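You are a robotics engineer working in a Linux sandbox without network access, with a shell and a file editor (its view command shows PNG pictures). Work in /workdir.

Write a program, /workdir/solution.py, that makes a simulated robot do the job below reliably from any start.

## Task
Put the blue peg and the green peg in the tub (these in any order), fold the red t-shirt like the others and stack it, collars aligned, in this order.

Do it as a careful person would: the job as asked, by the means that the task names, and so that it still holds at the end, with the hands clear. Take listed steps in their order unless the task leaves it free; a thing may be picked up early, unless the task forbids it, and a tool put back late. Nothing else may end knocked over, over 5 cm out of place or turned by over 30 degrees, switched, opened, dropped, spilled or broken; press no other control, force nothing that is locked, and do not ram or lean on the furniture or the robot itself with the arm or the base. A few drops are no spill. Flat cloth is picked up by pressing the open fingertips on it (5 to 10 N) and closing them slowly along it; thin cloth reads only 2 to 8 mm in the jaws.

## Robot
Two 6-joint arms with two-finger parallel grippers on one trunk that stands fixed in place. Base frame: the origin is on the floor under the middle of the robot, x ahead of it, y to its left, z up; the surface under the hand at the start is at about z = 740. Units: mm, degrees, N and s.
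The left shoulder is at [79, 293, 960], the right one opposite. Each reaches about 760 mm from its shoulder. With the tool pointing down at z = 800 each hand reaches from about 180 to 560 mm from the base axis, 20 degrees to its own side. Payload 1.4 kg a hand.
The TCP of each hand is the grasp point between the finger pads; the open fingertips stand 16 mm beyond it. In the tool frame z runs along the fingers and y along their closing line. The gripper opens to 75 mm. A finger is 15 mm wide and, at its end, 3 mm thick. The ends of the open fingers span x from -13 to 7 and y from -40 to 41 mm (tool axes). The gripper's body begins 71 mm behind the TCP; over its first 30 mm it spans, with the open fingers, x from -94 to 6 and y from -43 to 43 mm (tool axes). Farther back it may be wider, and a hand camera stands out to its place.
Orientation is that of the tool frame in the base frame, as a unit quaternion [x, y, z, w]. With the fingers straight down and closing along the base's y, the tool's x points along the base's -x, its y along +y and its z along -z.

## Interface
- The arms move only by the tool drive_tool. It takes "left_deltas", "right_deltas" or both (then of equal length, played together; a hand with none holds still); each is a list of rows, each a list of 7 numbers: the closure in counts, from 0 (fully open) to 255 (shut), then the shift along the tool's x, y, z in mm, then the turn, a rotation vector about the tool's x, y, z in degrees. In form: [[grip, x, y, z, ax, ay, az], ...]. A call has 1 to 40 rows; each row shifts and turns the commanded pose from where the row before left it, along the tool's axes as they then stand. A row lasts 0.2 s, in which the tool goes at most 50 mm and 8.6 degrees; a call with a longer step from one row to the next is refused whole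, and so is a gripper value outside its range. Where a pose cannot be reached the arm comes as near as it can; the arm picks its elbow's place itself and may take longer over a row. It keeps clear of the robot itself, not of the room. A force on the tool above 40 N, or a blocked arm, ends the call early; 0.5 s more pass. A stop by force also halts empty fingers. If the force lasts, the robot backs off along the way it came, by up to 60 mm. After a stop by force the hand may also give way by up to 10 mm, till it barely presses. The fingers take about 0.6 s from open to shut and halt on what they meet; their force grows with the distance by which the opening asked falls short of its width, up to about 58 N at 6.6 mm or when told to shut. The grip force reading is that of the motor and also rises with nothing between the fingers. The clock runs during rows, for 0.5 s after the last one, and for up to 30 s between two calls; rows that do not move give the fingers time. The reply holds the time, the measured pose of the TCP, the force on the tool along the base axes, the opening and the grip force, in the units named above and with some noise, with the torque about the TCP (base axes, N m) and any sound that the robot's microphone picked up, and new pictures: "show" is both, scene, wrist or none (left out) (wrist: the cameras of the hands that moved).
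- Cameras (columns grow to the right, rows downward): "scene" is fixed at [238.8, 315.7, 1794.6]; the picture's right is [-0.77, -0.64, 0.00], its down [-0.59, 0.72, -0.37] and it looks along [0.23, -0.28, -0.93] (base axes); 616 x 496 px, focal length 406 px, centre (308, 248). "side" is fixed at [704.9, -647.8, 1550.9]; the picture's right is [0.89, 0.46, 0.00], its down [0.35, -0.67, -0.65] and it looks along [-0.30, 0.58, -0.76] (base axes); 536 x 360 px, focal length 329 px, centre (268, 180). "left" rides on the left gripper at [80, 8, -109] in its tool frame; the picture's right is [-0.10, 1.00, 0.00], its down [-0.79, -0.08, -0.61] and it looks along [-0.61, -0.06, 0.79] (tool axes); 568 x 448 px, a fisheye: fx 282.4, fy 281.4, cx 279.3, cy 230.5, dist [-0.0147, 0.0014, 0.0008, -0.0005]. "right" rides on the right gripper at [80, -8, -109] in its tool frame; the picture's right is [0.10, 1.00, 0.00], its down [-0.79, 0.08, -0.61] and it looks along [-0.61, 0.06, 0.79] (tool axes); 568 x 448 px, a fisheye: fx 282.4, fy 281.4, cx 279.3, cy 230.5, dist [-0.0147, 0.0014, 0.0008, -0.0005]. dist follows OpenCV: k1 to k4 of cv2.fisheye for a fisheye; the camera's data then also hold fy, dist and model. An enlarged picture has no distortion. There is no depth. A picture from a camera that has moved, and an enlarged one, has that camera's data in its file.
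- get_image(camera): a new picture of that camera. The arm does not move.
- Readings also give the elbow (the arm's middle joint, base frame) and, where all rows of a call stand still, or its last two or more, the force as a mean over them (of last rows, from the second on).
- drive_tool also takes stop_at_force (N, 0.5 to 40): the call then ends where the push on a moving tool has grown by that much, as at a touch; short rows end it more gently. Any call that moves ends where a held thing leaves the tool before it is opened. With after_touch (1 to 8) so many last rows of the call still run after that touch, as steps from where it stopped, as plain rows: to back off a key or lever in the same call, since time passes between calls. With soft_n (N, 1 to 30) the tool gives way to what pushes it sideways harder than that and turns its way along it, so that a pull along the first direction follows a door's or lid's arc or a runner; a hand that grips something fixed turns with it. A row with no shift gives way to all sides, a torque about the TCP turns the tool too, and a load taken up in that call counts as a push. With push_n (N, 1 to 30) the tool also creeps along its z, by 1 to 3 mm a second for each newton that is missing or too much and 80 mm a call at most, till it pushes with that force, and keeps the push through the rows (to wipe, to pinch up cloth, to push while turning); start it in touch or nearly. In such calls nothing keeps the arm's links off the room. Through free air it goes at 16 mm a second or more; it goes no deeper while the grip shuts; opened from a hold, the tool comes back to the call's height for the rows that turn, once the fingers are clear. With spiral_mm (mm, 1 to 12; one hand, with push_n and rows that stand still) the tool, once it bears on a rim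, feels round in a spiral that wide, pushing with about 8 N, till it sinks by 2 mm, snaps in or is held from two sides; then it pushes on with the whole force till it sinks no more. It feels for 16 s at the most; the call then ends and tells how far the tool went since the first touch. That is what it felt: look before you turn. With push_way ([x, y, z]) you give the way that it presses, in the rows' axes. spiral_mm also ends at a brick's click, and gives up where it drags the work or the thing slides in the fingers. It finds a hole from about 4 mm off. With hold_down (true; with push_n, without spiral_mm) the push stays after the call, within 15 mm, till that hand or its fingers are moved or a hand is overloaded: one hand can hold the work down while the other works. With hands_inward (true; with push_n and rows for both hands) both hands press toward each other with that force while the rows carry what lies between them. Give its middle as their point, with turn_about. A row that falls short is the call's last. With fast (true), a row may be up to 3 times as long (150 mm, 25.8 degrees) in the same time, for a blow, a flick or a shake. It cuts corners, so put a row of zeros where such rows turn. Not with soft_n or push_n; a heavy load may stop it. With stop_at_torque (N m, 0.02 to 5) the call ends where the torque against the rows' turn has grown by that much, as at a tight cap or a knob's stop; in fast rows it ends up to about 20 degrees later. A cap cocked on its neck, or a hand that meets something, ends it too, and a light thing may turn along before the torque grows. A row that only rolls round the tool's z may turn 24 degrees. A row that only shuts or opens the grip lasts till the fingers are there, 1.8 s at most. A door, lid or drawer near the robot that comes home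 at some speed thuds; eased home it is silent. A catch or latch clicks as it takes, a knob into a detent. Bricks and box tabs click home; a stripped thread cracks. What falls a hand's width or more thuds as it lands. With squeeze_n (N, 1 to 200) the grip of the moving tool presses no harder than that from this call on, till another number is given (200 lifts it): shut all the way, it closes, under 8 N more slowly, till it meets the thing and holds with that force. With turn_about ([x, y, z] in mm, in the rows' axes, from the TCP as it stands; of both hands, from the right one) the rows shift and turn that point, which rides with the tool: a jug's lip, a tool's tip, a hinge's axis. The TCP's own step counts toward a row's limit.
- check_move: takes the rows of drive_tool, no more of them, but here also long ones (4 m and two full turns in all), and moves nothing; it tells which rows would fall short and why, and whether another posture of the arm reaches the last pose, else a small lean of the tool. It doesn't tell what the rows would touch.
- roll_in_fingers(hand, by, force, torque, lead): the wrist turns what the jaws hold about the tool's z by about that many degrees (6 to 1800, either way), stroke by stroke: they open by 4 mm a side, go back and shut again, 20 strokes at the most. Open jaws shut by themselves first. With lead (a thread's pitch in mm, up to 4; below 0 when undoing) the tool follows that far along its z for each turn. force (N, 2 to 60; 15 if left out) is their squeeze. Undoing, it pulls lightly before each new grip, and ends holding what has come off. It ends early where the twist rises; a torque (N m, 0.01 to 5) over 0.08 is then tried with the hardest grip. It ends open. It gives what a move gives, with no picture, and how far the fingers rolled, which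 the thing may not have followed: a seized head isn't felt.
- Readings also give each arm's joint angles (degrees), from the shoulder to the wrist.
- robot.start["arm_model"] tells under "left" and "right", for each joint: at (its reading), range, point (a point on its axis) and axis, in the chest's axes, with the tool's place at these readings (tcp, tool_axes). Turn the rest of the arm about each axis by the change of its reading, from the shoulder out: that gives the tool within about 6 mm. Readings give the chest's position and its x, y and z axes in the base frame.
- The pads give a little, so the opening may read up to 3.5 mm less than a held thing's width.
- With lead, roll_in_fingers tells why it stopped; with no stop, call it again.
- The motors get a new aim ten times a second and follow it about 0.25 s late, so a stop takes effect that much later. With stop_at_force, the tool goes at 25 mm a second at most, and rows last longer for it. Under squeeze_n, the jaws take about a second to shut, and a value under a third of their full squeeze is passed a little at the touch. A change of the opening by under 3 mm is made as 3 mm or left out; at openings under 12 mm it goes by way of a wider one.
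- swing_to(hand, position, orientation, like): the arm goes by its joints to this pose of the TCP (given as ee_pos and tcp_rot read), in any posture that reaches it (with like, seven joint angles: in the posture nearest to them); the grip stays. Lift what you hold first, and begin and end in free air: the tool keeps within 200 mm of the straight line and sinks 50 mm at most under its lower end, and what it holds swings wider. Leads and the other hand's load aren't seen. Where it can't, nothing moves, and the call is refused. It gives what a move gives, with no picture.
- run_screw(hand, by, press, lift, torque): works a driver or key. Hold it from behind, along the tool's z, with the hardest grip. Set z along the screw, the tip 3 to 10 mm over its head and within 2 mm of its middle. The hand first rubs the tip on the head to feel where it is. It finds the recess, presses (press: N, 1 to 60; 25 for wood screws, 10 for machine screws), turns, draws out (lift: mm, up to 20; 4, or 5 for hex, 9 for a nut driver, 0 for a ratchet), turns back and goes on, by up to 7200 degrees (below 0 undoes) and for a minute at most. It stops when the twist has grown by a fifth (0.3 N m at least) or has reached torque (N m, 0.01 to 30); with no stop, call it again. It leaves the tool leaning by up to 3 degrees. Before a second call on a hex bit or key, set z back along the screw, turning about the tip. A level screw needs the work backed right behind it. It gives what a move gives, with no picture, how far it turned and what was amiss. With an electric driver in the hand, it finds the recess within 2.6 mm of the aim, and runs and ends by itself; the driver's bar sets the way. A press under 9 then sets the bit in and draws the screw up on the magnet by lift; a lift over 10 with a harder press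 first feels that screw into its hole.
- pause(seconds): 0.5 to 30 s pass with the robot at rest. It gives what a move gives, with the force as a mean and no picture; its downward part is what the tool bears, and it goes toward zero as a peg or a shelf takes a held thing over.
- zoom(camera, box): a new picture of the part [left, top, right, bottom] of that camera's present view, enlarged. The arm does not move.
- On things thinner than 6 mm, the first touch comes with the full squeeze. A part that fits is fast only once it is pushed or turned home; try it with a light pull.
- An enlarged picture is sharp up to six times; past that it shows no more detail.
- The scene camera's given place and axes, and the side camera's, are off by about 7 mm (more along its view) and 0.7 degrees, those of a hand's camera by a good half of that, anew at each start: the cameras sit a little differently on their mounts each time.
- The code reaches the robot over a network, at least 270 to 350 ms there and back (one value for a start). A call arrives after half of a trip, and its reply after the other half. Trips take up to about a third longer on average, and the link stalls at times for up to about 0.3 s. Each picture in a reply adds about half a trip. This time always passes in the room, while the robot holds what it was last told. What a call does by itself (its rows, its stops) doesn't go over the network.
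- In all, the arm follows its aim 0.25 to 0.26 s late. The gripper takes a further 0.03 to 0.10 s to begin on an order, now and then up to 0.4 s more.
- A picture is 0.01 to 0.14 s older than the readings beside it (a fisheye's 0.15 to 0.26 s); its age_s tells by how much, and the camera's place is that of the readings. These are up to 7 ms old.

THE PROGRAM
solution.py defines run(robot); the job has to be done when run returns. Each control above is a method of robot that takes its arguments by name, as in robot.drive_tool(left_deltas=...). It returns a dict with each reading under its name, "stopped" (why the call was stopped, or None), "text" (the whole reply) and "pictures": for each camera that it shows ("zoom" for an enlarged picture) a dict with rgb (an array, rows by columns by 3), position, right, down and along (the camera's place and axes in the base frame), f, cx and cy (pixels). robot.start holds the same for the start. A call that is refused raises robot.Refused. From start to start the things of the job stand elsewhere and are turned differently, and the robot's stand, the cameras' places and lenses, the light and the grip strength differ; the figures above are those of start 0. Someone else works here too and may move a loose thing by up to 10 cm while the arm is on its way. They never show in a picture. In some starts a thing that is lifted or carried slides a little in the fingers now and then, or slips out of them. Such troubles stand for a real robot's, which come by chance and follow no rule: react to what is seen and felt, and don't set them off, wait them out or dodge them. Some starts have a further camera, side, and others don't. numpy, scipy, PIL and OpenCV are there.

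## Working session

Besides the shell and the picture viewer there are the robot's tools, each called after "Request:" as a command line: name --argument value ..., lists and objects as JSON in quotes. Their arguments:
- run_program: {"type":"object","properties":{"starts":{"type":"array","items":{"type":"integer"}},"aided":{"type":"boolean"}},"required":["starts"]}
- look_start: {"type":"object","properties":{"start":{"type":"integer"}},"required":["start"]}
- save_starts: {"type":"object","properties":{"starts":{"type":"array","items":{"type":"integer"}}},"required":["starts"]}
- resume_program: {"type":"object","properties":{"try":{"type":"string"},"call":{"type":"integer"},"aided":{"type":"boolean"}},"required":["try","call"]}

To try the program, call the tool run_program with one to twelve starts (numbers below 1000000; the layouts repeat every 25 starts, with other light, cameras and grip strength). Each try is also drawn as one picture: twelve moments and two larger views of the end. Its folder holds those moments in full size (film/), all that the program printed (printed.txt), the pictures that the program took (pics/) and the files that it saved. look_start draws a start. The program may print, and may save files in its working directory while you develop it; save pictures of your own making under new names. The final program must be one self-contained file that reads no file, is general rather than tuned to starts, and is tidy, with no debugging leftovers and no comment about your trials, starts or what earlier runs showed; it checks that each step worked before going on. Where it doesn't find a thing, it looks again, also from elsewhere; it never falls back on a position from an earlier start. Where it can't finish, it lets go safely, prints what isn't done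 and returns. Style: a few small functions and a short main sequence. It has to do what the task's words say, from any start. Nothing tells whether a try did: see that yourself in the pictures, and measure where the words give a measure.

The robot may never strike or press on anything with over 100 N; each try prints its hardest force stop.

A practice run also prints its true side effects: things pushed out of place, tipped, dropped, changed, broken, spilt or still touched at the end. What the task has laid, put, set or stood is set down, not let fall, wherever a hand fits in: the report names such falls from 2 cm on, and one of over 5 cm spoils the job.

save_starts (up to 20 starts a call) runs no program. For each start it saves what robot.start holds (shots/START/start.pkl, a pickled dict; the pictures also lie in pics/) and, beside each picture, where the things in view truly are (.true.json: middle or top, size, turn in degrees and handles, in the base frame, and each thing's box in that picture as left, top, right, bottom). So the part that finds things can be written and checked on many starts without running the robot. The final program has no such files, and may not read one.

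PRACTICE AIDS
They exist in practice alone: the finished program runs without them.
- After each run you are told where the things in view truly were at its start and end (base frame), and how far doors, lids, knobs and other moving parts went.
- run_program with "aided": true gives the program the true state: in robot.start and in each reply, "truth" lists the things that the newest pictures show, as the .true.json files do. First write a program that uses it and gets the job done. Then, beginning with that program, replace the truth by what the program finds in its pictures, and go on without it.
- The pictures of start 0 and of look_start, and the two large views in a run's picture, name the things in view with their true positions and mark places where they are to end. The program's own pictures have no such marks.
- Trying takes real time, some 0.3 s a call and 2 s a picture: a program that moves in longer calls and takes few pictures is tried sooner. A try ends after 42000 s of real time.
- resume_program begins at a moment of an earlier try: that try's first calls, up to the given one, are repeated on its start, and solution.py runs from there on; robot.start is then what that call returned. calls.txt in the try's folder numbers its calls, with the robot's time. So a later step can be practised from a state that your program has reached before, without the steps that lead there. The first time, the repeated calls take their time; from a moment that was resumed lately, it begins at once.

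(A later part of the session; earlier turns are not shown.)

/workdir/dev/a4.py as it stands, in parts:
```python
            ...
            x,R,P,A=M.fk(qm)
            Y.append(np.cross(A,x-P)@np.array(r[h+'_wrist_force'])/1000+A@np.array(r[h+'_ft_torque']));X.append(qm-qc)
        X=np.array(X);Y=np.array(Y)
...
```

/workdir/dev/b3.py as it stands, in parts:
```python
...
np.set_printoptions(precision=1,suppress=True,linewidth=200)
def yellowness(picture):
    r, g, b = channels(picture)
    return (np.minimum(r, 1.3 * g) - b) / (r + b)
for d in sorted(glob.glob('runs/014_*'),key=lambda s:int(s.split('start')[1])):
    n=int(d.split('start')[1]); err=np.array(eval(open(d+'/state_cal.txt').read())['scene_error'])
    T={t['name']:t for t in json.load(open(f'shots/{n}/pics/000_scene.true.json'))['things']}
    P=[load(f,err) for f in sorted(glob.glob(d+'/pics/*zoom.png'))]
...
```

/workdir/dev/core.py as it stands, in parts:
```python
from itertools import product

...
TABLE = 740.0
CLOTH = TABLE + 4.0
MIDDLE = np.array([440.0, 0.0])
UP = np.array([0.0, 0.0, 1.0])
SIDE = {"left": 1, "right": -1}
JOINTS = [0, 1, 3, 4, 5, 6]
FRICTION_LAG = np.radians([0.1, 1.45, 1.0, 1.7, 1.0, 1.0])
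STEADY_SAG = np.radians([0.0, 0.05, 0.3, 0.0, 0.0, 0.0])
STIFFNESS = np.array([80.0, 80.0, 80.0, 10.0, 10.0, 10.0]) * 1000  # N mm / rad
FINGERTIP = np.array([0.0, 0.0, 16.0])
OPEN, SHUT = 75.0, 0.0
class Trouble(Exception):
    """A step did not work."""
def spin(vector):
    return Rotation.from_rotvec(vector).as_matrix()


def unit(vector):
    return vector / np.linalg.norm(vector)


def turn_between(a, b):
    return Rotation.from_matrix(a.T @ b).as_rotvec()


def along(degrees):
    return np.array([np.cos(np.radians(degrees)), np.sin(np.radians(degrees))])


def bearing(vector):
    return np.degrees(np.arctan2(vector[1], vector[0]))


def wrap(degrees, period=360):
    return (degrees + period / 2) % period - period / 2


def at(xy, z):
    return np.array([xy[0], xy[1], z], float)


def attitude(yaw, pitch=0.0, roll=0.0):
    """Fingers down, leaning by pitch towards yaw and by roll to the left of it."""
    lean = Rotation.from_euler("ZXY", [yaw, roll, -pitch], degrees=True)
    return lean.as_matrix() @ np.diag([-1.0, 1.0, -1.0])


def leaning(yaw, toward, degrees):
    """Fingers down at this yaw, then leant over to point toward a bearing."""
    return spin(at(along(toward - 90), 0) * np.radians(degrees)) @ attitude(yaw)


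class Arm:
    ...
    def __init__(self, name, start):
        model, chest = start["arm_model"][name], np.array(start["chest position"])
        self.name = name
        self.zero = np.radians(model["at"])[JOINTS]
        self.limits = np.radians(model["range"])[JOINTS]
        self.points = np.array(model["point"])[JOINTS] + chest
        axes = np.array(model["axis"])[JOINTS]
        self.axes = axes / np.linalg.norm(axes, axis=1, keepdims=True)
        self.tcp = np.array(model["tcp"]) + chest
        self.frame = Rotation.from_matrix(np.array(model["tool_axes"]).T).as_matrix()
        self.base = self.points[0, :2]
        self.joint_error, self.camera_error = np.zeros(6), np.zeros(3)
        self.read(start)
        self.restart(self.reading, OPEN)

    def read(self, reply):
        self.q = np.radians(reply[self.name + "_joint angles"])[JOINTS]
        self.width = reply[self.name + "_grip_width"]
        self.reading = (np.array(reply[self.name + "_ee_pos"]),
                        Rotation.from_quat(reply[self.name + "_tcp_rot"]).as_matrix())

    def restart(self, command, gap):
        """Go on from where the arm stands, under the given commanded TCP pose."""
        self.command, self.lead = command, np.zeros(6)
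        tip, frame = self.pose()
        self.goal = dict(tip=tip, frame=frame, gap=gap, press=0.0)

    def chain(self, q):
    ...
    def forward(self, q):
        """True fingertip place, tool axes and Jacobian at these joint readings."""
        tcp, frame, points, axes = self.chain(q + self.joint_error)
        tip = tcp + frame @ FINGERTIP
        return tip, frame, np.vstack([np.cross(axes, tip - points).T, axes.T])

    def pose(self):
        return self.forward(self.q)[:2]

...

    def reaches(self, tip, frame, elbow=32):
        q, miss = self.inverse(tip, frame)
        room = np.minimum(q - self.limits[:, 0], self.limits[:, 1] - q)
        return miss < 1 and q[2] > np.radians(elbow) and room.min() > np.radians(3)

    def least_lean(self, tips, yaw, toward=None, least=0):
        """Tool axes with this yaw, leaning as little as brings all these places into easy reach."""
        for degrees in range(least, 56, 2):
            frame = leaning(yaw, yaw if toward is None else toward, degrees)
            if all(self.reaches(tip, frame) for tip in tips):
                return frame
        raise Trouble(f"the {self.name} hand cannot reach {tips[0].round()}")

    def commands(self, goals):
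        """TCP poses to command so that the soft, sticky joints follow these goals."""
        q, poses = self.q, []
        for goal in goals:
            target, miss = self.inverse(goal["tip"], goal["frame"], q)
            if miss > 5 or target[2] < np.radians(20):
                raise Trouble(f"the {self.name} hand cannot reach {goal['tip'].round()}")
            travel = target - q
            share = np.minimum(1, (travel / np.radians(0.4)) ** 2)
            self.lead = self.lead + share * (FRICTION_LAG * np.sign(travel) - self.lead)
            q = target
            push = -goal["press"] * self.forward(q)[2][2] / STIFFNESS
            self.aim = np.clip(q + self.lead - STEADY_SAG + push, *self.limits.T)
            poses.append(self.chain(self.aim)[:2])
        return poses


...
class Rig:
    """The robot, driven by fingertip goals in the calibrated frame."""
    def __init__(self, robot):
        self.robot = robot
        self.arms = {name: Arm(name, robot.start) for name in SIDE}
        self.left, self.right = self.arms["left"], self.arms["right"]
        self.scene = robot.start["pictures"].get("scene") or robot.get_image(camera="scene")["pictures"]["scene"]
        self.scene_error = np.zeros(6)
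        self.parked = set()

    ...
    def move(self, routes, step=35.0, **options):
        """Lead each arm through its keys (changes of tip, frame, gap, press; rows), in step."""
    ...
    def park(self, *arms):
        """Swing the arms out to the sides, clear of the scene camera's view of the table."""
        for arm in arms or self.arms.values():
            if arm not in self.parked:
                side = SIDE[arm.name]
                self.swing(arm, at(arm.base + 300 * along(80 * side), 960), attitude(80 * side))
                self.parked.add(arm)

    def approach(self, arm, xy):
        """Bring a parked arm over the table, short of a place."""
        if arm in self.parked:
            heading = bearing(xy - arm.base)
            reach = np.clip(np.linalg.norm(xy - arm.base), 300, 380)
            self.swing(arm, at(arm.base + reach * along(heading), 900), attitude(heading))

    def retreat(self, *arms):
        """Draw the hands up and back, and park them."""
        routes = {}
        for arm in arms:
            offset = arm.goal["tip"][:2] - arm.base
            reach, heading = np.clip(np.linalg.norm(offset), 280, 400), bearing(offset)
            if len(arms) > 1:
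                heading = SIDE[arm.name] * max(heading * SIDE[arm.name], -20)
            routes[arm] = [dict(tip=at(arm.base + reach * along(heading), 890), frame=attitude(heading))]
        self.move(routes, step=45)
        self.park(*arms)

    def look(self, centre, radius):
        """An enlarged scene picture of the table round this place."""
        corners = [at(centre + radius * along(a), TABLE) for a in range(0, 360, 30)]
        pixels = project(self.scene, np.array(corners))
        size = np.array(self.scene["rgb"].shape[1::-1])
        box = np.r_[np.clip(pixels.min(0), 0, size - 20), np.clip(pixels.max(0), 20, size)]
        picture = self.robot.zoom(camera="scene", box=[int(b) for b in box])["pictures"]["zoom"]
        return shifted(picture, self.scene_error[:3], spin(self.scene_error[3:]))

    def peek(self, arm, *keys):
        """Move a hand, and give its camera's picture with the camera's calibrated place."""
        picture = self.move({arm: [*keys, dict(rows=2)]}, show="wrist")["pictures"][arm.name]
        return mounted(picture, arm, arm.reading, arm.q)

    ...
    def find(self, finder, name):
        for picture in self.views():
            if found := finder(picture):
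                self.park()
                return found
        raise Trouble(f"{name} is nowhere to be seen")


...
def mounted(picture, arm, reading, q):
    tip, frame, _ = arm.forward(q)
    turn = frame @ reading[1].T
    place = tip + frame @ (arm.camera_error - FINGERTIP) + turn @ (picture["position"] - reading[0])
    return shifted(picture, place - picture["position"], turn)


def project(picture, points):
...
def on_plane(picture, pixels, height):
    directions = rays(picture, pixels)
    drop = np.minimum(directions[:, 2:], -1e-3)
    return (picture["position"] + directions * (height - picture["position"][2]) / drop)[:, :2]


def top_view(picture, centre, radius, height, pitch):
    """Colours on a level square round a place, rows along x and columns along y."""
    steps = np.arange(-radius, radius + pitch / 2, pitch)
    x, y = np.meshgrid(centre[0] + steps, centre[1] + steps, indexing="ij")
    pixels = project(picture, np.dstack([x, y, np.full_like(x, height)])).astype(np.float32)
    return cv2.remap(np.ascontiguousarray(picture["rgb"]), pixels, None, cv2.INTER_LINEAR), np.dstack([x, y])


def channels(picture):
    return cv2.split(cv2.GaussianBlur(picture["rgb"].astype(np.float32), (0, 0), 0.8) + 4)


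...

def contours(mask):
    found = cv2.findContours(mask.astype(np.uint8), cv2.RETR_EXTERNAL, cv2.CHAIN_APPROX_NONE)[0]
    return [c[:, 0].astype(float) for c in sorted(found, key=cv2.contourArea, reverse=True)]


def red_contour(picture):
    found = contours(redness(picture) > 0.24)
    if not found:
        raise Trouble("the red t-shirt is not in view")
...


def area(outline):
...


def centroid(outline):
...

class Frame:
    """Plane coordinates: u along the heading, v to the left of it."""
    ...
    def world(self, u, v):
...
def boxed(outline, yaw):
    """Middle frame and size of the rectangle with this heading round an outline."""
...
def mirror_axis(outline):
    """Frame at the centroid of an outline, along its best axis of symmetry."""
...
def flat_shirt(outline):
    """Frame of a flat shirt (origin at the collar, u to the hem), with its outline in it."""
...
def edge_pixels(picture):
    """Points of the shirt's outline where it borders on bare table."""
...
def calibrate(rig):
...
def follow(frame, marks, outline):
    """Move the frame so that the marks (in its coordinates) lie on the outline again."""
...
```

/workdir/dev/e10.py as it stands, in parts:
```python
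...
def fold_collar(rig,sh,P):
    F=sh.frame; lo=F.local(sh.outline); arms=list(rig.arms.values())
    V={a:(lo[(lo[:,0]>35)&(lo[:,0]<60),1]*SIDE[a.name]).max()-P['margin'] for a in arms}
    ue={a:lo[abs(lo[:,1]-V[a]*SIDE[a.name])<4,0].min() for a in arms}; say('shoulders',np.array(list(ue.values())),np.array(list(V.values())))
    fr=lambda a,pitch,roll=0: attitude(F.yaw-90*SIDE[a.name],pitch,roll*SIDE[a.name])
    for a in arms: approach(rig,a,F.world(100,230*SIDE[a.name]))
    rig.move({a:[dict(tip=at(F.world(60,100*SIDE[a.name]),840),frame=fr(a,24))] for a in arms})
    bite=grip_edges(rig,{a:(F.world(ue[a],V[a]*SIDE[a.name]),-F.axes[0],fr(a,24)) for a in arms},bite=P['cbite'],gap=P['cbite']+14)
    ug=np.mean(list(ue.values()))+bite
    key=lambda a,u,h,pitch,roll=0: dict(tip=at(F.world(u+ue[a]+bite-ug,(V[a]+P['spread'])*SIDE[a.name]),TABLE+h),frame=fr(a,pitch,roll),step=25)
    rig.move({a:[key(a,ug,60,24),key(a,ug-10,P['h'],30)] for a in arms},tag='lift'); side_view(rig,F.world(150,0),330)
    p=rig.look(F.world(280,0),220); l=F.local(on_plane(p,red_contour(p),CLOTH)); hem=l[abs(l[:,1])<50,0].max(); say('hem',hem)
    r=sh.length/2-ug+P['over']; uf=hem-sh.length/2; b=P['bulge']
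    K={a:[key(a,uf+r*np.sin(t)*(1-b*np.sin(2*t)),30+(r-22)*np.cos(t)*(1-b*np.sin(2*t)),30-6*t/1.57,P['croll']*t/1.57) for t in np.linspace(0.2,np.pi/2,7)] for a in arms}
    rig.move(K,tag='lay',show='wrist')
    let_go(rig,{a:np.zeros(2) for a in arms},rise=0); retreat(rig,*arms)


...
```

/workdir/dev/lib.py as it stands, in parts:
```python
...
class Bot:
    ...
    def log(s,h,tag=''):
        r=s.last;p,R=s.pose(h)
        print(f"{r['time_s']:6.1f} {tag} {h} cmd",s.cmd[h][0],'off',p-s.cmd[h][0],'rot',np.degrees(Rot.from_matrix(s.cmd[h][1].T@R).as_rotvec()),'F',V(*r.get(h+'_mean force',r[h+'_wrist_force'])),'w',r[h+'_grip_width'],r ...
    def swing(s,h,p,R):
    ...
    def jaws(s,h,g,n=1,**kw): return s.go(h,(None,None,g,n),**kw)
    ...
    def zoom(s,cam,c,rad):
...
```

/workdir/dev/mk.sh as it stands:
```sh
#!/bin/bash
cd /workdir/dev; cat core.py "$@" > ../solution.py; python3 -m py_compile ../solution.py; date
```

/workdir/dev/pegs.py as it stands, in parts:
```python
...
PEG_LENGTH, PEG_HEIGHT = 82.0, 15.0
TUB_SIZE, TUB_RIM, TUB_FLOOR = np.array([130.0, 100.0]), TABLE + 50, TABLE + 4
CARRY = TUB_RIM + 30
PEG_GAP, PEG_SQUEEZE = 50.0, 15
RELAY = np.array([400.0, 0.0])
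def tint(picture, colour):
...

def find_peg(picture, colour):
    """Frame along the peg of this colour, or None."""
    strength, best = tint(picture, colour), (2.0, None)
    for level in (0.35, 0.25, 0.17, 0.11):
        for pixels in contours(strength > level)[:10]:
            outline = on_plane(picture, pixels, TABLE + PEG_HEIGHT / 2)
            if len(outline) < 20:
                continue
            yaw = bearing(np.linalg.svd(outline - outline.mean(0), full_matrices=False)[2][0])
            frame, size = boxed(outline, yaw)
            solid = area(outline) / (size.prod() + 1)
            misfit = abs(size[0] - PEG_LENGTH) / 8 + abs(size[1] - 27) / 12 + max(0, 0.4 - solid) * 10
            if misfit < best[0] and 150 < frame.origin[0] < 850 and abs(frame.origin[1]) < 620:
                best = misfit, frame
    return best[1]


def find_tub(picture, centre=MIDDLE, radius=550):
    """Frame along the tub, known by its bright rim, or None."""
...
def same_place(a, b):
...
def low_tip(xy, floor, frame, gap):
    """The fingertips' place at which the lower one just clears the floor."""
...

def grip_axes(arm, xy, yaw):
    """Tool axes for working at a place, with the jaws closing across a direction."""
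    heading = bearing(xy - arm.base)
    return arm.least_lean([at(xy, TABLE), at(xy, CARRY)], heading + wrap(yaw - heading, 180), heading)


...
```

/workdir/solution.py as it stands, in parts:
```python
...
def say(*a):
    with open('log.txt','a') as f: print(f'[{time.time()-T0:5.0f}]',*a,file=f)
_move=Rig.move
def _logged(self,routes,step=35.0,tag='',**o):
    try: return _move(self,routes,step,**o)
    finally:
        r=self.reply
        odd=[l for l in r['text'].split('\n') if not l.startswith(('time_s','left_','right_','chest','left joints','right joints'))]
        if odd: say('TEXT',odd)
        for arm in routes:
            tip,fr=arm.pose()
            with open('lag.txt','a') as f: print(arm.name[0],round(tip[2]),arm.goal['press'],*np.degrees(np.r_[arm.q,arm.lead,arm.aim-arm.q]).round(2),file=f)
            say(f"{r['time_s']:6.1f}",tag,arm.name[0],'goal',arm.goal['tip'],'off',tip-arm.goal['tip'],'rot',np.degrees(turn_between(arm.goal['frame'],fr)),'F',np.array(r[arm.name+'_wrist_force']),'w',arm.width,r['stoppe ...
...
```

View /workdir/m0.png

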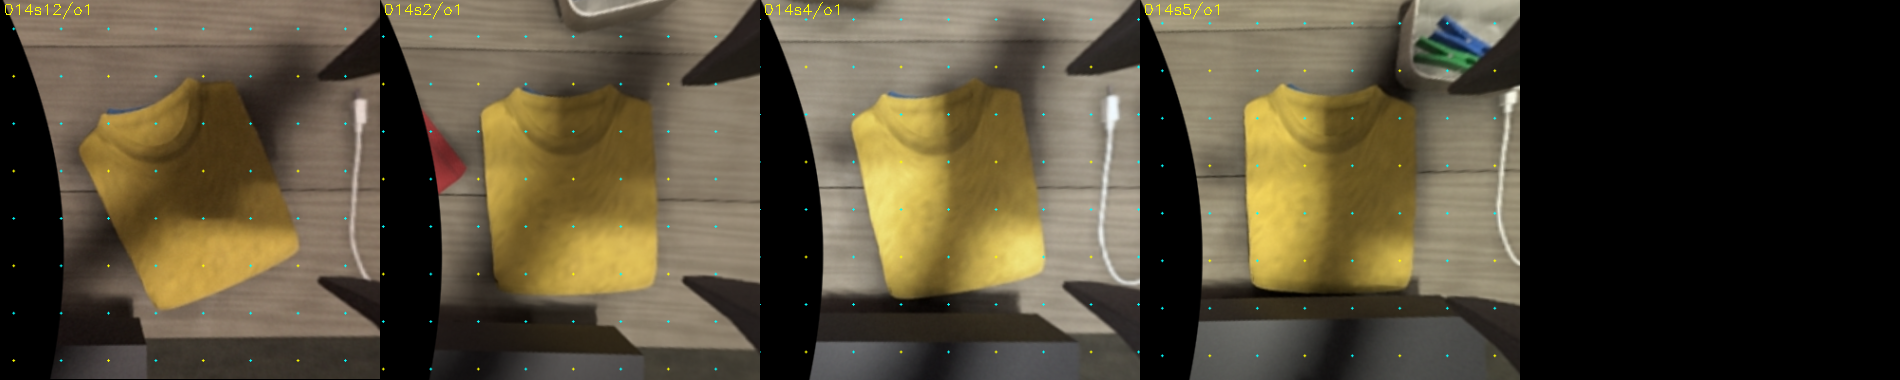

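```bash
cd /workdir/dev; cp core.py core_v2.py; cp pegs.py pegs_v1.py; cp cloth.py cloth_v1.py; python3 - <<'E'
s=open('core.py').read()
s=s.replace("""FRICTION_LAG = np.radians([0.1, 1.45, 1.0, 1.7, 1.0, 1.0])
STEADY_SAG = np.radians([0.0, 0.05, 0.3, 0.0, 0.0, 0.0])
""","""FRICTION_LAG = np.radians([0.2, 0.3, 0.95, 1.4, 0.85, 1.0])
LAG_PER_REACH = np.radians([0.0, 2.6, 0.0, 0.0, 0.0, 0.0]) / 1000  # rad / mm
STEADY_SAG = np.radians([0.0, 0.25, 0.1, 0.0, 0.0, 0.0])
""")
s=s.replace("""            self.lead = self.lead + share * (FRICTION_LAG * np.sign(travel) - self.lead)
            q = target
            push = -goal["press"] * self.forward(q)[2][2] / STIFFNESS
            self.aim = np.clip(q + self.lead - STEADY_SAG + push, *self.limits.T)
""","""            self.lead = self.lead + share * (np.sign(travel) - self.lead)
            q = target
            lag = FRICTION_LAG + LAG_PER_REACH * np.linalg.norm(self.chain(q)[2][4, :2] - self.base)
            push = -goal["press"] * self.forward(q)[2][2] / STIFFNESS
            self.aim = np.clip(q + self.lead * lag - STEADY_SAG + push, *self.limits.T)
""")
s=s.replace('''    def reaches(self, tip, frame, elbow=32):''','''    def shortfall(self):
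        """How far the fingertips stand from their goal, as far as friction explains it."""
        return np.clip(self.goal["tip"] - self.pose()[0], -10, 10)

    def reaches(self, tip, frame, elbow=32):''')
s=s.replace('''    def commands(self, goals):''','''    def way_up(self):
        """A place well above the table that the hand reaches with its present tool axes."""
        tip, frame = self.goal["tip"], self.goal["frame"]
        for height, pull in product((max(tip[2], 885), 850, 820), range(0, 200, 20)):
            place = at(tip[:2] + pull * unit(self.base - tip[:2]), height)
            if self.reaches(place, frame, elbow=26):
                return place
        return tip

    def commands(self, goals):''')
a=s.index('    def retreat(self, *arms):'); b=s.index('    def look(self')
s=s[:a]+'''    def retreat(self, *arms):
        """Draw the hands up and back, and park them."""
        self.move({arm: [dict(tip=arm.way_up())] for arm in arms}, step=45)
        self.park(*arms)

    def together(self, *stages, **options):
        """Move through stages, each of which holds one key for every arm that takes part."""
        return self.move({arm: [stage[arm] for stage in stages] for arm in stages[0]}, **options)

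    def touch_down(self, stage):
        """Lower the hands from above till they press lightly. Gives how much higher each met the floor."""
        self.move({arm: [dict(key, tip=key["tip"] + 22 * UP), dict(key, step=8), dict(press=5.0, rows=2)]
                   for arm, key in stage.items()})
        return {arm: -arm.shortfall()[2] for arm in stage}

'''+s[b:]
s=s.replace('''def contours(mask):''','''def yellowness(picture):
    r, g, b = channels(picture)
    return (np.minimum(r, 1.3 * g) - b) / (r + b)


def contours(mask):''')
open('core.py','w').write(s)

s=open('pegs.py').read()
s=s.replace('''def find_peg(picture, colour):
    """Frame along the peg of this colour, or None."""''','''def covered(picture, measure, level, place):
    """Whether there is cloth of a colour round a place."""
    return np.mean(measure(dict(rgb=top_view(picture, place, 40, TABLE + 10, 2.0)[0])) > level) > 0.1


def find_peg(picture, colour, centre=MIDDLE, radius=650):
    """Frame along the peg of this colour, or None."""''')
s=s.replace('''            if misfit < best[0] and 150 < frame.origin[0] < 850 and abs(frame.origin[1]) < 620:
                best = misfit, frame''','''            near = np.linalg.norm(frame.origin - centre) < radius and 150 < frame.origin[0] < 850
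            if misfit < best[0] and near and not covered(picture, yellowness, 0.4, frame.origin):
                best = misfit, frame''')
a=s.index('def grip_axes')
s=s[:a]+'''def grip_axes(arm, xy, yaw, spare=0):
    """Tool axes for working at a place or a little beyond it, with the jaws closing across a direction."""
    heading = bearing(xy - arm.base)
    tips = [at(xy, TABLE), at(xy + spare * along(heading), CARRY + 10)]
    return arm.least_lean(tips, heading + wrap(yaw - heading, 180), heading)


def check_held(arm):
    if arm.width < 6:
        raise Trouble("the peg is not in the jaws")


def take_peg(rig, arm, colour, peg):
    """Grip a peg across its middle and lift it. Gives its axis in the tool's frame."""
    rig.approach(arm, peg.origin)
    for _ in range(4):
        frame, expected = grip_axes(arm, peg.origin, peg.yaw), peg
        picture = rig.peek(arm, dict(tip=at(peg.origin, TABLE) - 85 * frame[:, 2], frame=frame, gap=PEG_GAP))
        peg = find_peg(picture, colour, peg.origin, 130)
        if peg is None:
            raise Trouble(f"the {colour} peg is not where it was seen")
        say('peg',colour,peg.origin,round(peg.yaw),'was',expected.origin,round(expected.yaw))
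        if same_place(peg, expected):
            break
    frame = grip_axes(arm, peg.origin, peg.yaw)
    floor = TABLE + rig.touch_down({arm: dict(tip=low_tip(peg.origin, TABLE, frame, PEG_GAP), frame=frame)})[arm]
    floor += 4 if covered(picture, redness, 0.24, peg.origin) else 0
    place = peg.origin + arm.shortfall()[:2] / 2
    rig.move({arm: [dict(tip=low_tip(place, floor, frame, PEG_GAP), press=0.0, rows=2),
                    dict(tip=low_tip(place, floor, frame, 22), gap=SHUT, rows=4), dict(rows=3)]}, squeeze_n=PEG_SQUEEZE)
    rig.move({arm: [dict(tip=at(peg.origin, CARRY), step=20)]})
    check_held(arm)
    return frame.T @ at(along(peg.yaw), 0)


def set_down(rig, arm, tip):
    """Lower the held peg from above this place, let it go and rise again."""
    rig.move({arm: [dict(tip=at(tip, CARRY)), dict(rows=1), dict(tip=tip + 14 * UP, step=12)]})
    check_held(arm)
    rig.move({arm: [dict(tip=tip + arm.shortfall(), step=6), dict(rows=1), dict(gap=34.0, rows=2), dict(rows=2)]})
    rig.move({arm: [dict(tip=at(tip, CARRY), step=15)]}, squeeze_n=200)


def pass_across(rig, colour, peg):
    """With the left hand, lay a peg where the right one can take it."""
    arm = rig.left
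    take_peg(rig, arm, colour, peg)
    frame = spin(UP * np.radians(bearing(RELAY - arm.base) - bearing(peg.origin - arm.base))) @ arm.goal["frame"]
    rig.move({arm: [dict(tip=at(RELAY, CARRY), frame=frame)]}, step=30)
    set_down(rig, arm, low_tip(RELAY, CLOTH + 4, frame, 34))
    rig.retreat(arm)


def tub_pose(arm, tub, floor, axis):
    """The lowest pose of the hand at which peg and fingers fit into the tub's opening."""
    fingers = np.array([[x, y * (20 + back / 4), -back] for back in range(0, 90, 5)
                        for x, y in product((7, -13 - 0.93 * back), (-1, 1))])
    peg = np.array([axis * end * PEG_LENGTH / 2 + [0, side, 0] for end, side in product((-1, 1), (-12, 12))])
    poses = []
    for turn, spare in product((0, -12, 12, -25, 25), (0, 12, 25)):
        try:
            frame = grip_axes(arm, tub.origin, tub.yaw + turn, spare)
        except Trouble:
            continue
        points = np.r_[peg, fingers] @ frame.T
        for height in np.arange(floor + 5 - points[:, 2].min(), TUB_RIM, 2):
            box, size = boxed(points[height + points[:, 2] < TUB_RIM + 4, :2], tub.yaw)
            if (size < TUB_SIZE - 24).all():
                if arm.reaches(at(tub.origin - box.origin, CARRY + 10), frame, elbow=28):
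                    poses.append((at(tub.origin - box.origin, height), frame))
                break
    if not poses:
        raise Trouble("the hand does not fit into the tub")
    return min(poses, key=lambda pose: pose[0][2])


def lies_in(tub, picture, colour):
    rgb, places = top_view(picture, tub.origin, 80, TUB_FLOOR + PEG_HEIGHT, 1.0)
    inside = (np.abs(tub.local(places)) < TUB_SIZE / 2).all(2) & (rgb.max(2) > 40)
    say('in tub',np.count_nonzero((tint(dict(rgb=rgb), colour) > 0.15) & inside))
    return np.count_nonzero((tint(dict(rgb=rgb), colour) > 0.15) & inside) > 200


def put_in_tub(rig, colour, peg, tub, floor):
    """With the right hand, lay a peg in the tub. Tells whether it is seen there."""
    arm = rig.right
    axis = take_peg(rig, arm, colour, peg)
    for _ in range(4):
        (tip, frame), expected = tub_pose(arm, tub, floor, axis), tub
        picture = rig.peek(arm, dict(tip=at(tip, CARRY + 10) - 25 * frame[:, 2], frame=frame, step=30))
        check_held(arm)
        tub = find_tub(picture, tub.origin, 130) or find_tub(rig.look(tub.origin, 250), tub.origin, 150) or tub
        say('TUB',tub.origin,tub.yaw,'was',expected.origin,expected.yaw,'tip',tip,frame[:,2])
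        if same_place(tub, expected):
            break
    set_down(rig, arm, tip + at(tub.origin - expected.origin, 0))
    picture = rig.peek(arm, dict(tip=arm.way_up()))
    rig.park(arm)
    return lies_in(tub, picture, colour)


def stow_peg(rig, colour, floor):
    for _ in range(7):
        try:
            peg = rig.find(lambda picture: find_peg(picture, colour), f"the {colour} peg")
            tub = rig.find(find_tub, "the tub")
            if (np.abs(tub.local(peg.origin)) < TUB_SIZE / 2 + 5).all():
                return
            if peg.origin[1] > 0 and np.linalg.norm(peg.origin - rig.right.base) > 520:
                pass_across(rig, colour, peg)
            elif put_in_tub(rig, colour, peg, tub, floor):
                return
        except Trouble as trouble:
            let_go_safely(rig, trouble)
    raise Trouble(f"the {colour} peg is not in the tub")


def let_go_safely(rig, trouble):
    """Set down whatever the hands still hold, open them and park the arms."""
    print("trouble:", trouble)
    say('TROUBLE',trouble)
    busy = [arm for arm in rig.arms.values() if arm not in rig.parked]
    holding = [arm for arm in busy if arm.goal["gap"] == SHUT and arm.width > 1.2]
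    if holding:
        with suppress(Trouble):
            rig.move({arm: [dict(tip=at(arm.goal["tip"], TABLE + 10), press=0.0, step=10)] for arm in holding},
                     stop_at_force=14)
    for arm in busy:
        with suppress(Trouble):
            rig.move({arm: [dict(gap=34.0, press=0.0, rows=3), dict(rows=2)]}, squeeze_n=200)
        for height in range(int(arm.goal["tip"][2]) + 20, int(CARRY) + 20, 20):
            with suppress(Trouble):
                rig.move({arm: [dict(tip=at(arm.goal["tip"], height))]})
        with suppress(Trouble):
            rig.move({arm: [dict(tip=arm.way_up())]})
    rig.park()
'''
open('pegs.py','w').write(s)
s=open('core.py').read()
s=s.replace("from itertools import product","from contextlib import suppress\nfrom itertools import product")
open('core.py','w').write(s)
E
cat > cloth.py <<'E'


# ---------------------------------------------------------------- folding

COLLAR_X = 203.0
BITE, PINCH_GAP = 42.0, 62.0


class Shirt:
    """The red t-shirt: its measures when flat, and its frame and outline as last seen."""

    def __init__(self, rig):
        self.outline = red_outline(rig, MIDDLE, 400, CLOTH)
        self.frame, flat = flat_shirt(self.outline)
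        u, v = flat[:, 0], np.abs(flat[:, 1])
        self.length = np.median(u[(u > 0.9 * u.max()) & (v < 120)])
        self.half = np.median(v[(u > 0.6 * self.length) & (u < 0.9 * self.length)])
        sleeve = np.c_[u, v][v > self.half + 15]
        self.cuff = sleeve[sleeve[:, 1].argmax()], sleeve[(sleeve @ [1, 0.3]).argmax()]
        say('SHIRT',self.frame.origin,round(self.frame.yaw,1),round(self.length),round(self.half),*self.cuff)

    def half_outline(self, side):
        """The outline in the shirt's frame, with v counted toward this side."""
        return self.frame.local(self.outline) * [1, side]

    def look(self, rig, marks):
        """See the shirt anew, knowing it by those parts of its outline that have kept their shape."""
        self.outline = red_outline(rig, self.frame.world(self.length / 2, 0), 340, CLOTH + 2)
        self.frame = follow(self.frame, marks, self.outline)
        say('LOOK',self.frame.origin,round(self.frame.yaw,1),*[np.array([int(np.max(self.half_outline(s)[abs(self.half_outline(s)[:,0]-u)<4,1],initial=0)) for u in (35,100,160,220,280,340,400,425)]) for s in (1,-1)])


def red_outline(rig, centre, radius, height):
    rig.park()
    picture = rig.look(centre, radius)
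    say_picture(rig,picture,centre,radius,height)
    return on_plane(picture, red_contour(picture), height)


def check_unmoved(picture, outline):
    seen = on_plane(picture, edge_pixels(picture), CLOTH + 2)
    seen = seen[np.linalg.norm(seen - picture["position"][:2], axis=1) < 280]
    say('unmoved',len(seen),len(seen) and round(np.median(cKDTree(outline).query(seen)[0]),1))
    if len(seen) > 100 and np.median(cKDTree(outline).query(seen)[0]) > 25:
        raise Trouble("the red t-shirt is not where it was seen")


def slide_into_reach(rig):
    """Draw the flat shirt along under the fingertips till both its ends can be worked on."""
    for _ in range(2):
        shirt = Shirt(rig)
        pull = COLLAR_X - shirt.frame.origin[0]
        if -15 < pull < 10:
            return shirt
        u, stage = 80 if pull < 0 else shirt.length - 50, {}
        for arm in rig.arms.values():
            place = shirt.frame.world(u, 115 * SIDE[arm.name])
            frame = arm.least_lean([at(place, TABLE + 60), at(place + [pull, 0], TABLE + 30)], 0)
            stage[arm] = jaws_at(place, np.zeros(2), frame, 50.0, CLOTH)
            rig.approach(arm, place)
        rig.together(raised(stage, 55))
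        errors = rig.touch_down(stage)
        rig.move({arm: [dict(tip=key["tip"] + [pull, 0, errors[arm]], press=P['spress'], step=7), dict(rows=1),
                        dict(tip=key["tip"] + [pull, 0, 30], press=0.0, step=15)] for arm, key in stage.items()})
        rig.retreat(*stage)
    return Shirt(rig)


def jaws_at(inner, outward, frame, gap, floor, **more):
    """One fingertip on the floor at inner, the other one outward of it."""
    return dict(tip=at(inner + outward * gap / 2, floor + 7 * abs(frame[2, 0])), frame=frame, gap=gap, **more)


def raised(stage, height):
    return {arm: dict(key, tip=key["tip"] + height * UP) for arm, key in stage.items()}


def pinch_edges(rig, shirt, edges, gap=PINCH_GAP):
    """Gather edges (arm: place, outward direction, tool axes) against the inner fingers. Gives the depth."""
    def stage(gap, **more):
        return {arm: jaws_at(edge - bite * outward, outward, frame, gap, floors[arm], **more)
                for arm, (edge, outward, frame) in edges.items()}

    for arm, (edge, _, _) in edges.items():
        rig.approach(arm, edge)
    for more in (0, 7, 13):
        bite, floors = BITE + more, dict.fromkeys(edges, TABLE + 2)
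        pictures = rig.together(raised(stage(gap + more), 55), dict.fromkeys(edges, {}), show="wrist")["pictures"]
        for arm in edges:
            check_unmoved(mounted(pictures[arm.name], arm, arm.reading, arm.q), shirt.outline)
        floors = {arm: TABLE + 2 + error for arm, error in rig.touch_down(stage(gap + more)).items()}
        rig.together(*[stage((gap + more) * share, press=2.0) for share in np.linspace(7 / 8, 0, 8)],
                     stage(SHUT, rows=2), stage(SHUT, press=0.0))
        if all(arm.width > 1.2 for arm in edges):
            return bite
        say('MISSED')
        rig.move({arm: [dict(gap=30.0, rows=2), dict(tip=arm.goal["tip"] + 30 * UP)] for arm in edges})
    raise Trouble("the cloth would not be pinched")


def turn_over(rig, arm, end, frame, rise, wipe):
    """Carry a pinched edge along an arc, let it go and stroke it flat."""
    start, keys = arm.goal, []
    for share in np.linspace(0.1, 1, 10):
        tip = start["tip"] + (end - start["tip"]) * (1 - np.cos(np.pi * share)) / 2 + UP * rise * np.sin(np.pi * share)
        keys.append(dict(tip=tip, frame=start["frame"] @ spin(turn_between(start["frame"], frame) * share), step=25))
    rig.move({arm: keys})
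    let_go(rig, {arm: wipe})


def let_go(rig, wipes):
    routes = {}
    for arm, wipe in wipes.items():
        end = arm.goal["tip"] + wipe
        back = unit(arm.base - end[:2])
        routes[arm] = [dict(gap=26.0, rows=2), dict(rows=2), dict(tip=end, step=12),
                       dict(tip=end + at(10 * back, 25), step=15), dict(tip=end + at(30 * back, 55))]
    rig.move(routes)
    rig.retreat(*wipes)


def nearer_arm(rig, *places):
    return min(rig.arms.values(), key=lambda arm: max(np.linalg.norm(place - arm.base) for place in places))


def fold_hem(rig, shirt, side, crease):
    """Turn the lower part of one side in."""
    outline = shirt.half_outline(side)
    outline = outline[outline[:, 0] > 0.55 * shirt.length]
    corner = outline[(outline @ [0.6, 1.0]).argmax()]

    def edge_point(distance):
        ring = outline[np.abs(np.linalg.norm(outline - corner, axis=1) - distance) < 4]
        return ring[(ring @ [-1, 0.3]).argmax()]

    yaw = shirt.frame.yaw + side * np.clip(0.6 * bearing(edge_point(15) - edge_point(65)), -5, 20)
    edge, outward = shirt.frame.world(*edge_point(P['back']) * [1, side]), along(yaw + 90 * side)
    end = at(shirt.frame.world(shirt.length - P['back'], (2 * crease - shirt.half + BITE - P['more']) * side), CLOTH + 12)
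    wipe = at(P['wipe'] * along(shirt.frame.yaw - side * P['wdir']), P['wrise'])
    arm = nearer_arm(rig, edge, (end + wipe)[:2])
    first = arm.least_lean([at(edge - BITE * outward, CLOTH), at(edge, CLOTH + 50)], yaw)
    last = arm.least_lean([end + wipe, end + 40 * UP], shirt.frame.yaw - 10 * side,
                          least=int(np.degrees(np.arccos(-first[2, 2]))))
    say('hem',arm.name,first[:,2],last[:,2])
    pinch_edges(rig, shirt, {arm: (edge, outward, first)})
    turn_over(rig, arm, end, last, P['rise'], wipe)


def fold_sleeve(rig, shirt, side, crease):
    """Lay a sleeve over onto the back, which turns the upper part of that side in."""
    arm, outline = rig.left if side > 0 else rig.right, shirt.half_outline(side)
    upper, lower = shirt.cuff
    middle, turn = (upper + lower) / 2, bearing(lower - upper)
    edge = shirt.frame.world(*(middle + outline[outline[:, 1].argmax()] - upper) * [1, side])
    before, after = shirt.frame.yaw + side * turn, shirt.frame.yaw - side * turn
    bite = pinch_edges(rig, shirt, {arm: (edge, along(before + 90 * side), attitude(before))})
    u, v = middle - bite * along(turn + 90)
    end = at(shirt.frame.world(u, (2 * crease - v + P['short']) * side), CLOTH + 14)
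    turn_over(rig, arm, end, arm.least_lean([end + 40 * UP], after), 0.85 * (v - crease),
              at(35 * along(after - 90 * side), 4))


def fold_side(rig, shirt, side, crease):
    """Fold one side in along the line v = crease."""
    marks = shirt.frame.local(shirt.outline)[shirt.half_outline(side)[:, 1] < 55][::2]
    for _ in range(6):
        u, v = shirt.half_outline(side).T
        try:
            if v[u > 0.8 * shirt.length].max() > crease + 30:
                fold_hem(rig, shirt, side, crease)
            elif v.max() > crease + 70:
                fold_sleeve(rig, shirt, side, crease)
            else:
                return
        except Trouble as trouble:
            let_go_safely(rig, trouble)
        shirt.look(rig, marks)
    raise Trouble("a side of the red t-shirt is not folded in")


def fold_collar(rig, shirt):
    """Lift the strip by its shoulders and lay its upper half over the lower one."""
    frame, grips = shirt.frame, {}
    for arm in rig.arms.values():
        u, v = shirt.half_outline(SIDE[arm.name]).T
        across = v[(u > 35) & (u < 60)].max() - P['margin']
        grips[arm] = u[np.abs(v - across) < 4].min(), across
        rig.approach(arm, frame.world(100, 230 * SIDE[arm.name]))
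    shoulders = np.mean([u for u, _ in grips.values()])
    say('shoulders',np.array(list(grips.values())).ravel())

    def axes(arm, pitch, roll=0.0):
        return attitude(frame.yaw - 90 * SIDE[arm.name], pitch, roll * SIDE[arm.name])

    def stage(u, height, pitch, roll=0.0):
        return {arm: dict(tip=at(frame.world(u + edge - shoulders, (v + P['spread']) * SIDE[arm.name]), TABLE + height),
                          frame=axes(arm, pitch, roll), step=25) for arm, (edge, v) in grips.items()}

    rig.together(stage(60, 100, 24))
    held = shoulders + pinch_edges(rig, shirt, {arm: (frame.world(u, v * SIDE[arm.name]), -frame.axes[0], axes(arm, 24))
                                                for arm, (u, v) in grips.items()}, gap=BITE + 14)
    rig.together(stage(held, 60, 24), stage(held - 10, P['h'], 30))
    picture = rig.look(frame.world(280, 0), 220)
    u, v = frame.local(on_plane(picture, red_contour(picture), CLOTH)).T
    crease, radius = u[np.abs(v) < 50].max() - shirt.length / 2, shirt.length / 2 - held + P['over']
    say('crease',crease)
    rig.together(*[stage(crease + radius * np.sin(angle), 30 + (radius - 22) * np.cos(angle), 30 - 4 * angle, P['croll'] * angle / 1.57)
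                   for angle in np.linspace(0.2, np.pi / 2, 7)])
    let_go(rig, dict.fromkeys(grips, np.zeros(3)))
    return frame.world(crease + shirt.length / 4, 0)


# ---------------------------------------------------------------- stacking

PILE_TOP = TABLE + 42
CAMERA_FROM_TIP, CAMERA_LEAST_X = np.array([80.0, 0.0, -125.0]), 196.0
SCOOP_TILT, SCOOP_GAP = 66, 50.0


def squared(outline, yaw):
    """Middle frame and size of a roughly rectangular outline, headed near yaw."""
    hull = cv2.approxPolyDP(cv2.convexHull(outline.astype(np.float32)), 2, True)[:, 0]
    edges = (np.roll(hull, 1, 0) - hull) @ [1, 1j]
    turn = np.degrees(np.angle(np.sum(np.abs(edges) ** 2 * np.exp(4j * np.angle(edges))))) / 4
    return boxed(outline, yaw + wrap(turn - yaw, 90))


def yellow_outline(picture, centre=np.array([330.0, 0.0]), radius=650):
    rgb, places = top_view(picture, centre, radius, PILE_TOP - 8, 2.0)
    strength = yellowness(dict(rgb=rgb)) * (rgb.max(2) > 45) * (np.abs(places[..., 0] - 350) < 230)
    level = 0.62 * cv2.blur(strength, (45, 45)).max() + 0.38 * np.median(strength[strength > 0])
    found = contours(cv2.morphologyEx((strength > level).astype(np.uint8), cv2.MORPH_OPEN, np.ones((3, 3))))
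    if found and area(found[0]) * 4 > 10000:
        return places[tuple(found[0].astype(int).T[::-1])]
    return None


def view_from_above(rig, place):
    arm, tip = rig.right, at(place, 990)
    rig.approach(arm, place)
    frame = arm.least_lean([tip], -90, bearing(place - arm.base))
    picture = rig.peek(arm, dict(tip=tip, frame=frame, gap=OPEN))
    rig.park(arm)
    return picture


def find_pile(rig):
    """Frame at the middle of the top folded shirt, headed toward its collar, and its size."""
    place = centroid(rig.find(yellow_outline, "the pile"))
    outline = yellow_outline(view_from_above(rig, place), place, 260)
    if outline is None:
        raise Trouble("the pile is not where it was seen")
    pile, size = boxed(outline, mirror_axis(outline).yaw)
    if pile.local(centroid(outline))[0] > 2:
        pile = Frame(pile.origin, wrap(pile.yaw + 180))
    say('PILE hand',pile.origin,round(pile.yaw,1),size,pile.local(centroid(outline)))
    seen = yellow_outline(rig.look(pile.origin, 220), pile.origin, 200)
    if seen is not None:
        pile = Frame(follow(pile, pile.local(outline), seen).origin, pile.yaw)
    say('PILE',pile.origin)
    return pile, size + 8


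def side_hold(arm, packet, u, v, splay, floor, tilt, gap=SHUT, back=0.0, **more):
    """Fingers pointing in from the packet's side, the lower one at (u, v) on the floor, or back from there."""
    outward, angle, spread = packet.yaw + 90 * SIDE[arm.name] + splay, np.radians(tilt), max(gap, 10) / 2
    place = packet.world(u, v * SIDE[arm.name]) + along(outward) * (back - spread * np.cos(angle))
    return dict(tip=at(place, floor + (3 + spread) * np.sin(angle)), gap=gap,
                frame=leaning(wrap(outward + 90, 180), outward + 180, tilt), **more)


def plan_landing(rig, pile, v):
    """The most even hold, and the place nearest to the pile's middle, at which the left hand can lay the packet."""
    def cost(choice):
        return np.sum(((np.array(choice) - [P['d'], 5, 0, 0]) / [8, 8, 8, 25]) ** 2)

    for u, ahead, aside, splay in sorted(product(range(P['d'] - 20, 30, 5), range(-10, 45, 5), (0, 6, 12, 25, 40, 60),
                                                 range(-20, 50, 10)), key=cost):
        target = Frame(pile.world(ahead, aside), pile.yaw)
        low, out, high = (side_hold(rig.left, target, u, across, splay, PILE_TOP + height, P['ltilt'], back=back)
                          for across, height, back in ((v, 8, 0), (v, 20, 45), (v, 70, 0)))
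        clear = all((key["tip"] + key["frame"] @ CAMERA_FROM_TIP)[0] > CAMERA_LEAST_X for key in (low, out))
        if clear and all(rig.left.reaches(key["tip"], key["frame"], elbow=24) for key in (high, low)):
            say('PLAN',u,ahead,aside,splay)
            return target, u, splay
    raise Trouble("the left hand cannot reach the pile")


def scoop_up(rig, hold):
    """Slide the lower fingers under the packet's sides and shut the jaws."""
    def stage(height, back, gap=SCOOP_GAP, **more):
        return {arm: hold(arm, floors[arm] + height, SCOOP_TILT, gap=gap, back=back, **more) for arm in floors}

    floors, outside = dict.fromkeys(rig.arms.values(), TABLE), P['depth'] + 24
    for arm, key in stage(0, outside + 120).items():
        rig.approach(arm, key["tip"][:2] + [50, 0])
    rig.together(stage(90, outside))
    floors = {arm: TABLE + error for arm, error in rig.touch_down(stage(0, outside)).items()}
    rig.together(stage(10, outside, press=0.0), stage(1, outside - 4, step=4), stage(1, 0, step=7), stage(1, 0))
    rig.together(stage(1, 0, SHUT, rows=6), stage(1, 0, SHUT, rows=3), squeeze_n=25)
    check_packet_held(rig)


def check_packet_held(rig):
    if min(arm.width for arm in rig.arms.values()) < 2:
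        raise Trouble("the folded t-shirt is not in both hands")


def stack(rig, packet, size, pile):
    """Carry the packet in both hands, sagging a little so that it keeps stiff, and lay it on the pile."""
    v = size[1] / 2 - P['depth']
    target, u, splay = plan_landing(rig, pile, v)
    splays = {rig.left: splay, rig.right: 0}

    def stage(frame, floor, sag, tilts, **more):
        return {arm: side_hold(arm, frame, u, v - sag, splays[arm], floor, tilt, **more)
                for arm, tilt in zip(splays, tilts)}

    def reached(stage):
        return all(arm.reaches(key["tip"], key["frame"], elbow=24) for arm, key in stage.items())

    def moved(ahead, aside):
        return Frame(target.world(ahead, aside), target.yaw)

    high = PILE_TOP + P['H']
    tilts = next((tilts for tilts in product([P['ltilt']], range(48, 0, -3)) if rig.right.reaches(
        *[side_hold(rig.right, target, u + 20, v + 50, 0, PILE_TOP + 30, tilts[1])[key] for key in ("tip", "frame")])))
    over = next((moved(ahead, aside) for aside, ahead in product(range(0, 100, 10), range(P['ahead'], -1, -10))
                 if reached(stage(moved(ahead, aside), high, P['sag'], tilts))), moved(0, 100))
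    say('tilts',tilts,'over',target.local(over.origin))
    scoop_up(rig, lambda arm, *more, **named: side_hold(arm, packet, u, v, splays[arm], *more, **named))
    way = [stage(packet, TABLE + 100, P['sag'], (SCOOP_TILT, 55), step=12)]
    for share in (0.25, 0.5, 0.75, 1):
        frame = Frame(packet.origin + (over.origin - packet.origin) * share, packet.yaw + (over.yaw - packet.yaw) * share)
        way.append(stage(frame, high, P['sag'], np.add((SCOOP_TILT, 55), np.subtract(tilts, (SCOOP_TILT, 55)) * share), step=25))
    rig.together(*way, show='wrist')
    check_packet_held(rig)
    rig.together(stage(target, PILE_TOP + 45, P['sag'], tilts, step=10), stage(target, PILE_TOP + 25, P['sag'] / 2, tilts, step=8), show='wrist')
    shifts = {arm: arm.shortfall() for arm in splays}

    def low(height, **more):
        return {arm: dict(key, tip=key["tip"] + shifts[arm])
                for arm, key in stage(target, PILE_TOP + height, -P['stretch'], tilts, **more).items()}

    rig.together(low(8, step=6), low(8, gap=26.0, rows=3), low(8, gap=26.0, rows=2),
                 low(18, gap=26.0, back=P['depth'] + 14, step=10), squeeze_n=200, show='wrist')
    rig.retreat(*splays)


def check_stacked(rig, pile, size):
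    picture = view_from_above(rig, pile.origin)
    outline = on_plane(picture, red_contour(picture), PILE_TOP + 12)
    say_picture(rig,picture,pile.origin,200,PILE_TOP+12)
    local = pile.local(outline)
    say('RESULT',local.min(0)+size/2,local.max(0)-size/2,round(squared(outline,pile.yaw)[0].yaw-pile.yaw,1))
    if np.abs(np.r_[local.min(0) + size / 2, local.max(0) - size / 2]).max() > 25:
        raise Trouble("the red t-shirt does not lie square on the pile")


def fold_and_stack(rig):
    _, size = find_pile(rig)
    shirt = slide_into_reach(rig)
    first = -1 if shirt.frame.world(shirt.length, 0)[1] > 0 else 1
    for side in (first, -first):
        fold_side(rig, shirt, side, size[1] / 2)
    place = fold_collar(rig, shirt)
    pile, _ = find_pile(rig)
    outline = red_outline(rig, place, 240, TABLE + 14)
    packet, packet_size = squared(outline, shirt.frame.yaw)
    say('PACKET',packet.origin,round(packet.yaw,1),packet_size,'fill',round(area(outline)/packet_size.prod(),2)); dump(rig,'packet')
    stack(rig, packet, packet_size, pile)
    check_stacked(rig, pile, size)
E
cat > dbg.py <<'E'

# ---- development helpers
import os,time,pickle,sys
np.set_printoptions(precision=1,suppress=True,linewidth=200)
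T0=time.time()
def say(*a):
    with open('log.txt','a') as f: print(f'[{time.time()-T0:5.0f}]',*a,file=f)
_move=Rig.move
def _logged(self,routes,step=35.0,**o):
    f=sys._getframe(1)
    while f.f_code.co_name in ('together','peek'): f=f.f_back
    tag=f.f_code.co_name
    try: return _move(self,routes,step,**o)
    finally:
        r=self.reply
        odd=[l for l in r['text'].split('\n') if not l.startswith(('time_s','left_','right_','chest','left joints','right joints'))]
        if odd: say('TEXT',odd)
        for arm in routes:
            tip,fr=arm.pose()
            if hasattr(arm,'aim'):
              with open('lag.txt','a') as f: print(arm.name[0],round(tip[2]),arm.goal['press'],*np.degrees(np.r_[arm.q,np.radians(arm.lead),arm.aim-arm.q]).round(2),*(arm.reading[0]-arm.chain(arm.q)[0]).round(1),tag,file=f)
            say(f"{r['time_s']:6.1f}",tag,arm.name[0],'goal',arm.goal['tip'],'off',tip-arm.goal['tip'],'rot',np.degrees(turn_between(arm.goal['frame'],fr)),'F',np.array(r[arm.name+'_wrist_force']),'w',arm.width,r['stopped'] or '')
Rig.move=_logged
SIDECAM={}
def side_view(rig,c,rad,name=None):
    if 'p' not in SIDECAM:
        try: SIDECAM['p']=rig.robot.start['pictures'].get('side') or rig.robot.get_image(camera='side')['pictures']['side']
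        except Exception: SIDECAM['p']=rig.scene
    p=SIDECAM['p'];px=project(p,np.array([at(np.array(c[:2])+rad*along(a),z) for a in range(0,360,30) for z in (740,740+rad/2)]))
    size=np.array(p['rgb'].shape[1::-1]);box=np.r_[np.clip(px.min(0),0,size-20),np.clip(px.max(0),20,size)]
    return rig.robot.zoom(camera='scene' if p is rig.scene else 'side',box=[int(b) for b in box])['pictures']['zoom']
def ortho(p,z,c,rad,name,s=1.0):
    xs=np.arange(c[0]+rad,c[0]-rad,-s);ys=np.arange(c[1]+rad,c[1]-rad,-s)
    X=np.stack([*np.meshgrid(xs,ys,indexing='ij'),np.full((len(xs),len(ys)),z)],-1);uv=project(p,X).astype(np.float32)
    im=cv2.remap(np.ascontiguousarray(p['rgb'][:,:,::-1]),uv[...,0],uv[...,1],cv2.INTER_LINEAR)
    for x in range(0,1000,50):
        for y in range(-1000,1000,50): cv2.circle(im,(int((ys[0]-y)/s),int((xs[0]-x)/s)),1,(255,255,0) if x%100 or y%100 else (0,255,255),-1)
    cv2.imwrite(name+'.png',im)
COUNT=[0]
def say_picture(rig,p,c,rad,z):
    rad=min(rad,290) if rad>250 else 170; name='o%02d'%COUNT[0] if rad>250 else ('final' if z>780 else 'packet'); COUNT[0]+=1
    ortho(p,z,c,rad,name,rad/300); dump(rig,name)
def dump(rig,name,**extra):
    st=dict(scene_error=rig.scene_error.tolist(),arms={n:(a.joint_error.tolist(),a.camera_error.tolist(),a.command[0].tolist(),a.command[1].tolist(),float(a.goal['gap'])) for n,a in rig.arms.items()},parked=[a.name for a in rig.parked],t=rig.reply['time_s'],**extra)
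    with open('state_'+name+'.txt','w') as f: f.write(repr(st))
def restore(rig,st):
    rig.scene_error=np.array(st['scene_error'])
    for n,a in rig.arms.items():
        j,t,p,R,g=st['arms'][n];a.joint_error=np.array(j);a.camera_error=np.array(t);a.restart((np.array(p),np.array(R)),g)
    rig.parked={rig.arms[n] for n in st['parked']};rig.reply=rig.robot.start

def start_no(): return int(os.getcwd().split('start')[-1].split('_')[0])

def run(robot):
    import traceback
    try: experiment(robot)
    except Exception: say('FAILED',traceback.format_exc()[-700:])
E
cat > e14.py <<'E'

P=dict(spress=3.,back=75,more=-5,wipe=45,wdir=90,wrise=10,rise=55,short=15,margin=13,spread=8,h=275,over=24,croll=-10,
       d=5,depth=37,ltilt=74,H=100,sag=13,ahead=20,stretch=1)
VARIANTS=[{},dict(over=34,d=10),dict(sag=19,ahead=0),dict(over=18,d=0,ahead=40)]
def experiment(robot):
    rig=Rig(robot); P.update(VARIANTS[start_no()//25%len(VARIANTS)]); say(VARIANTS[start_no()//25%len(VARIANTS)])
    say('fit',calibrate(rig)); dump(rig,'cal')
    try:
        stow_peg(rig,'blue',TUB_FLOOR); stow_peg(rig,'green',TUB_FLOOR+12)
    except Trouble as t: say('PEGFAIL',t)
    try: fold_and_stack(rig)
    finally: side_view(rig,[320,-410],220)
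E
./mk.sh dbg.py pegs.py cloth.py e14.py
```

```text
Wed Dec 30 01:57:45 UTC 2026
```

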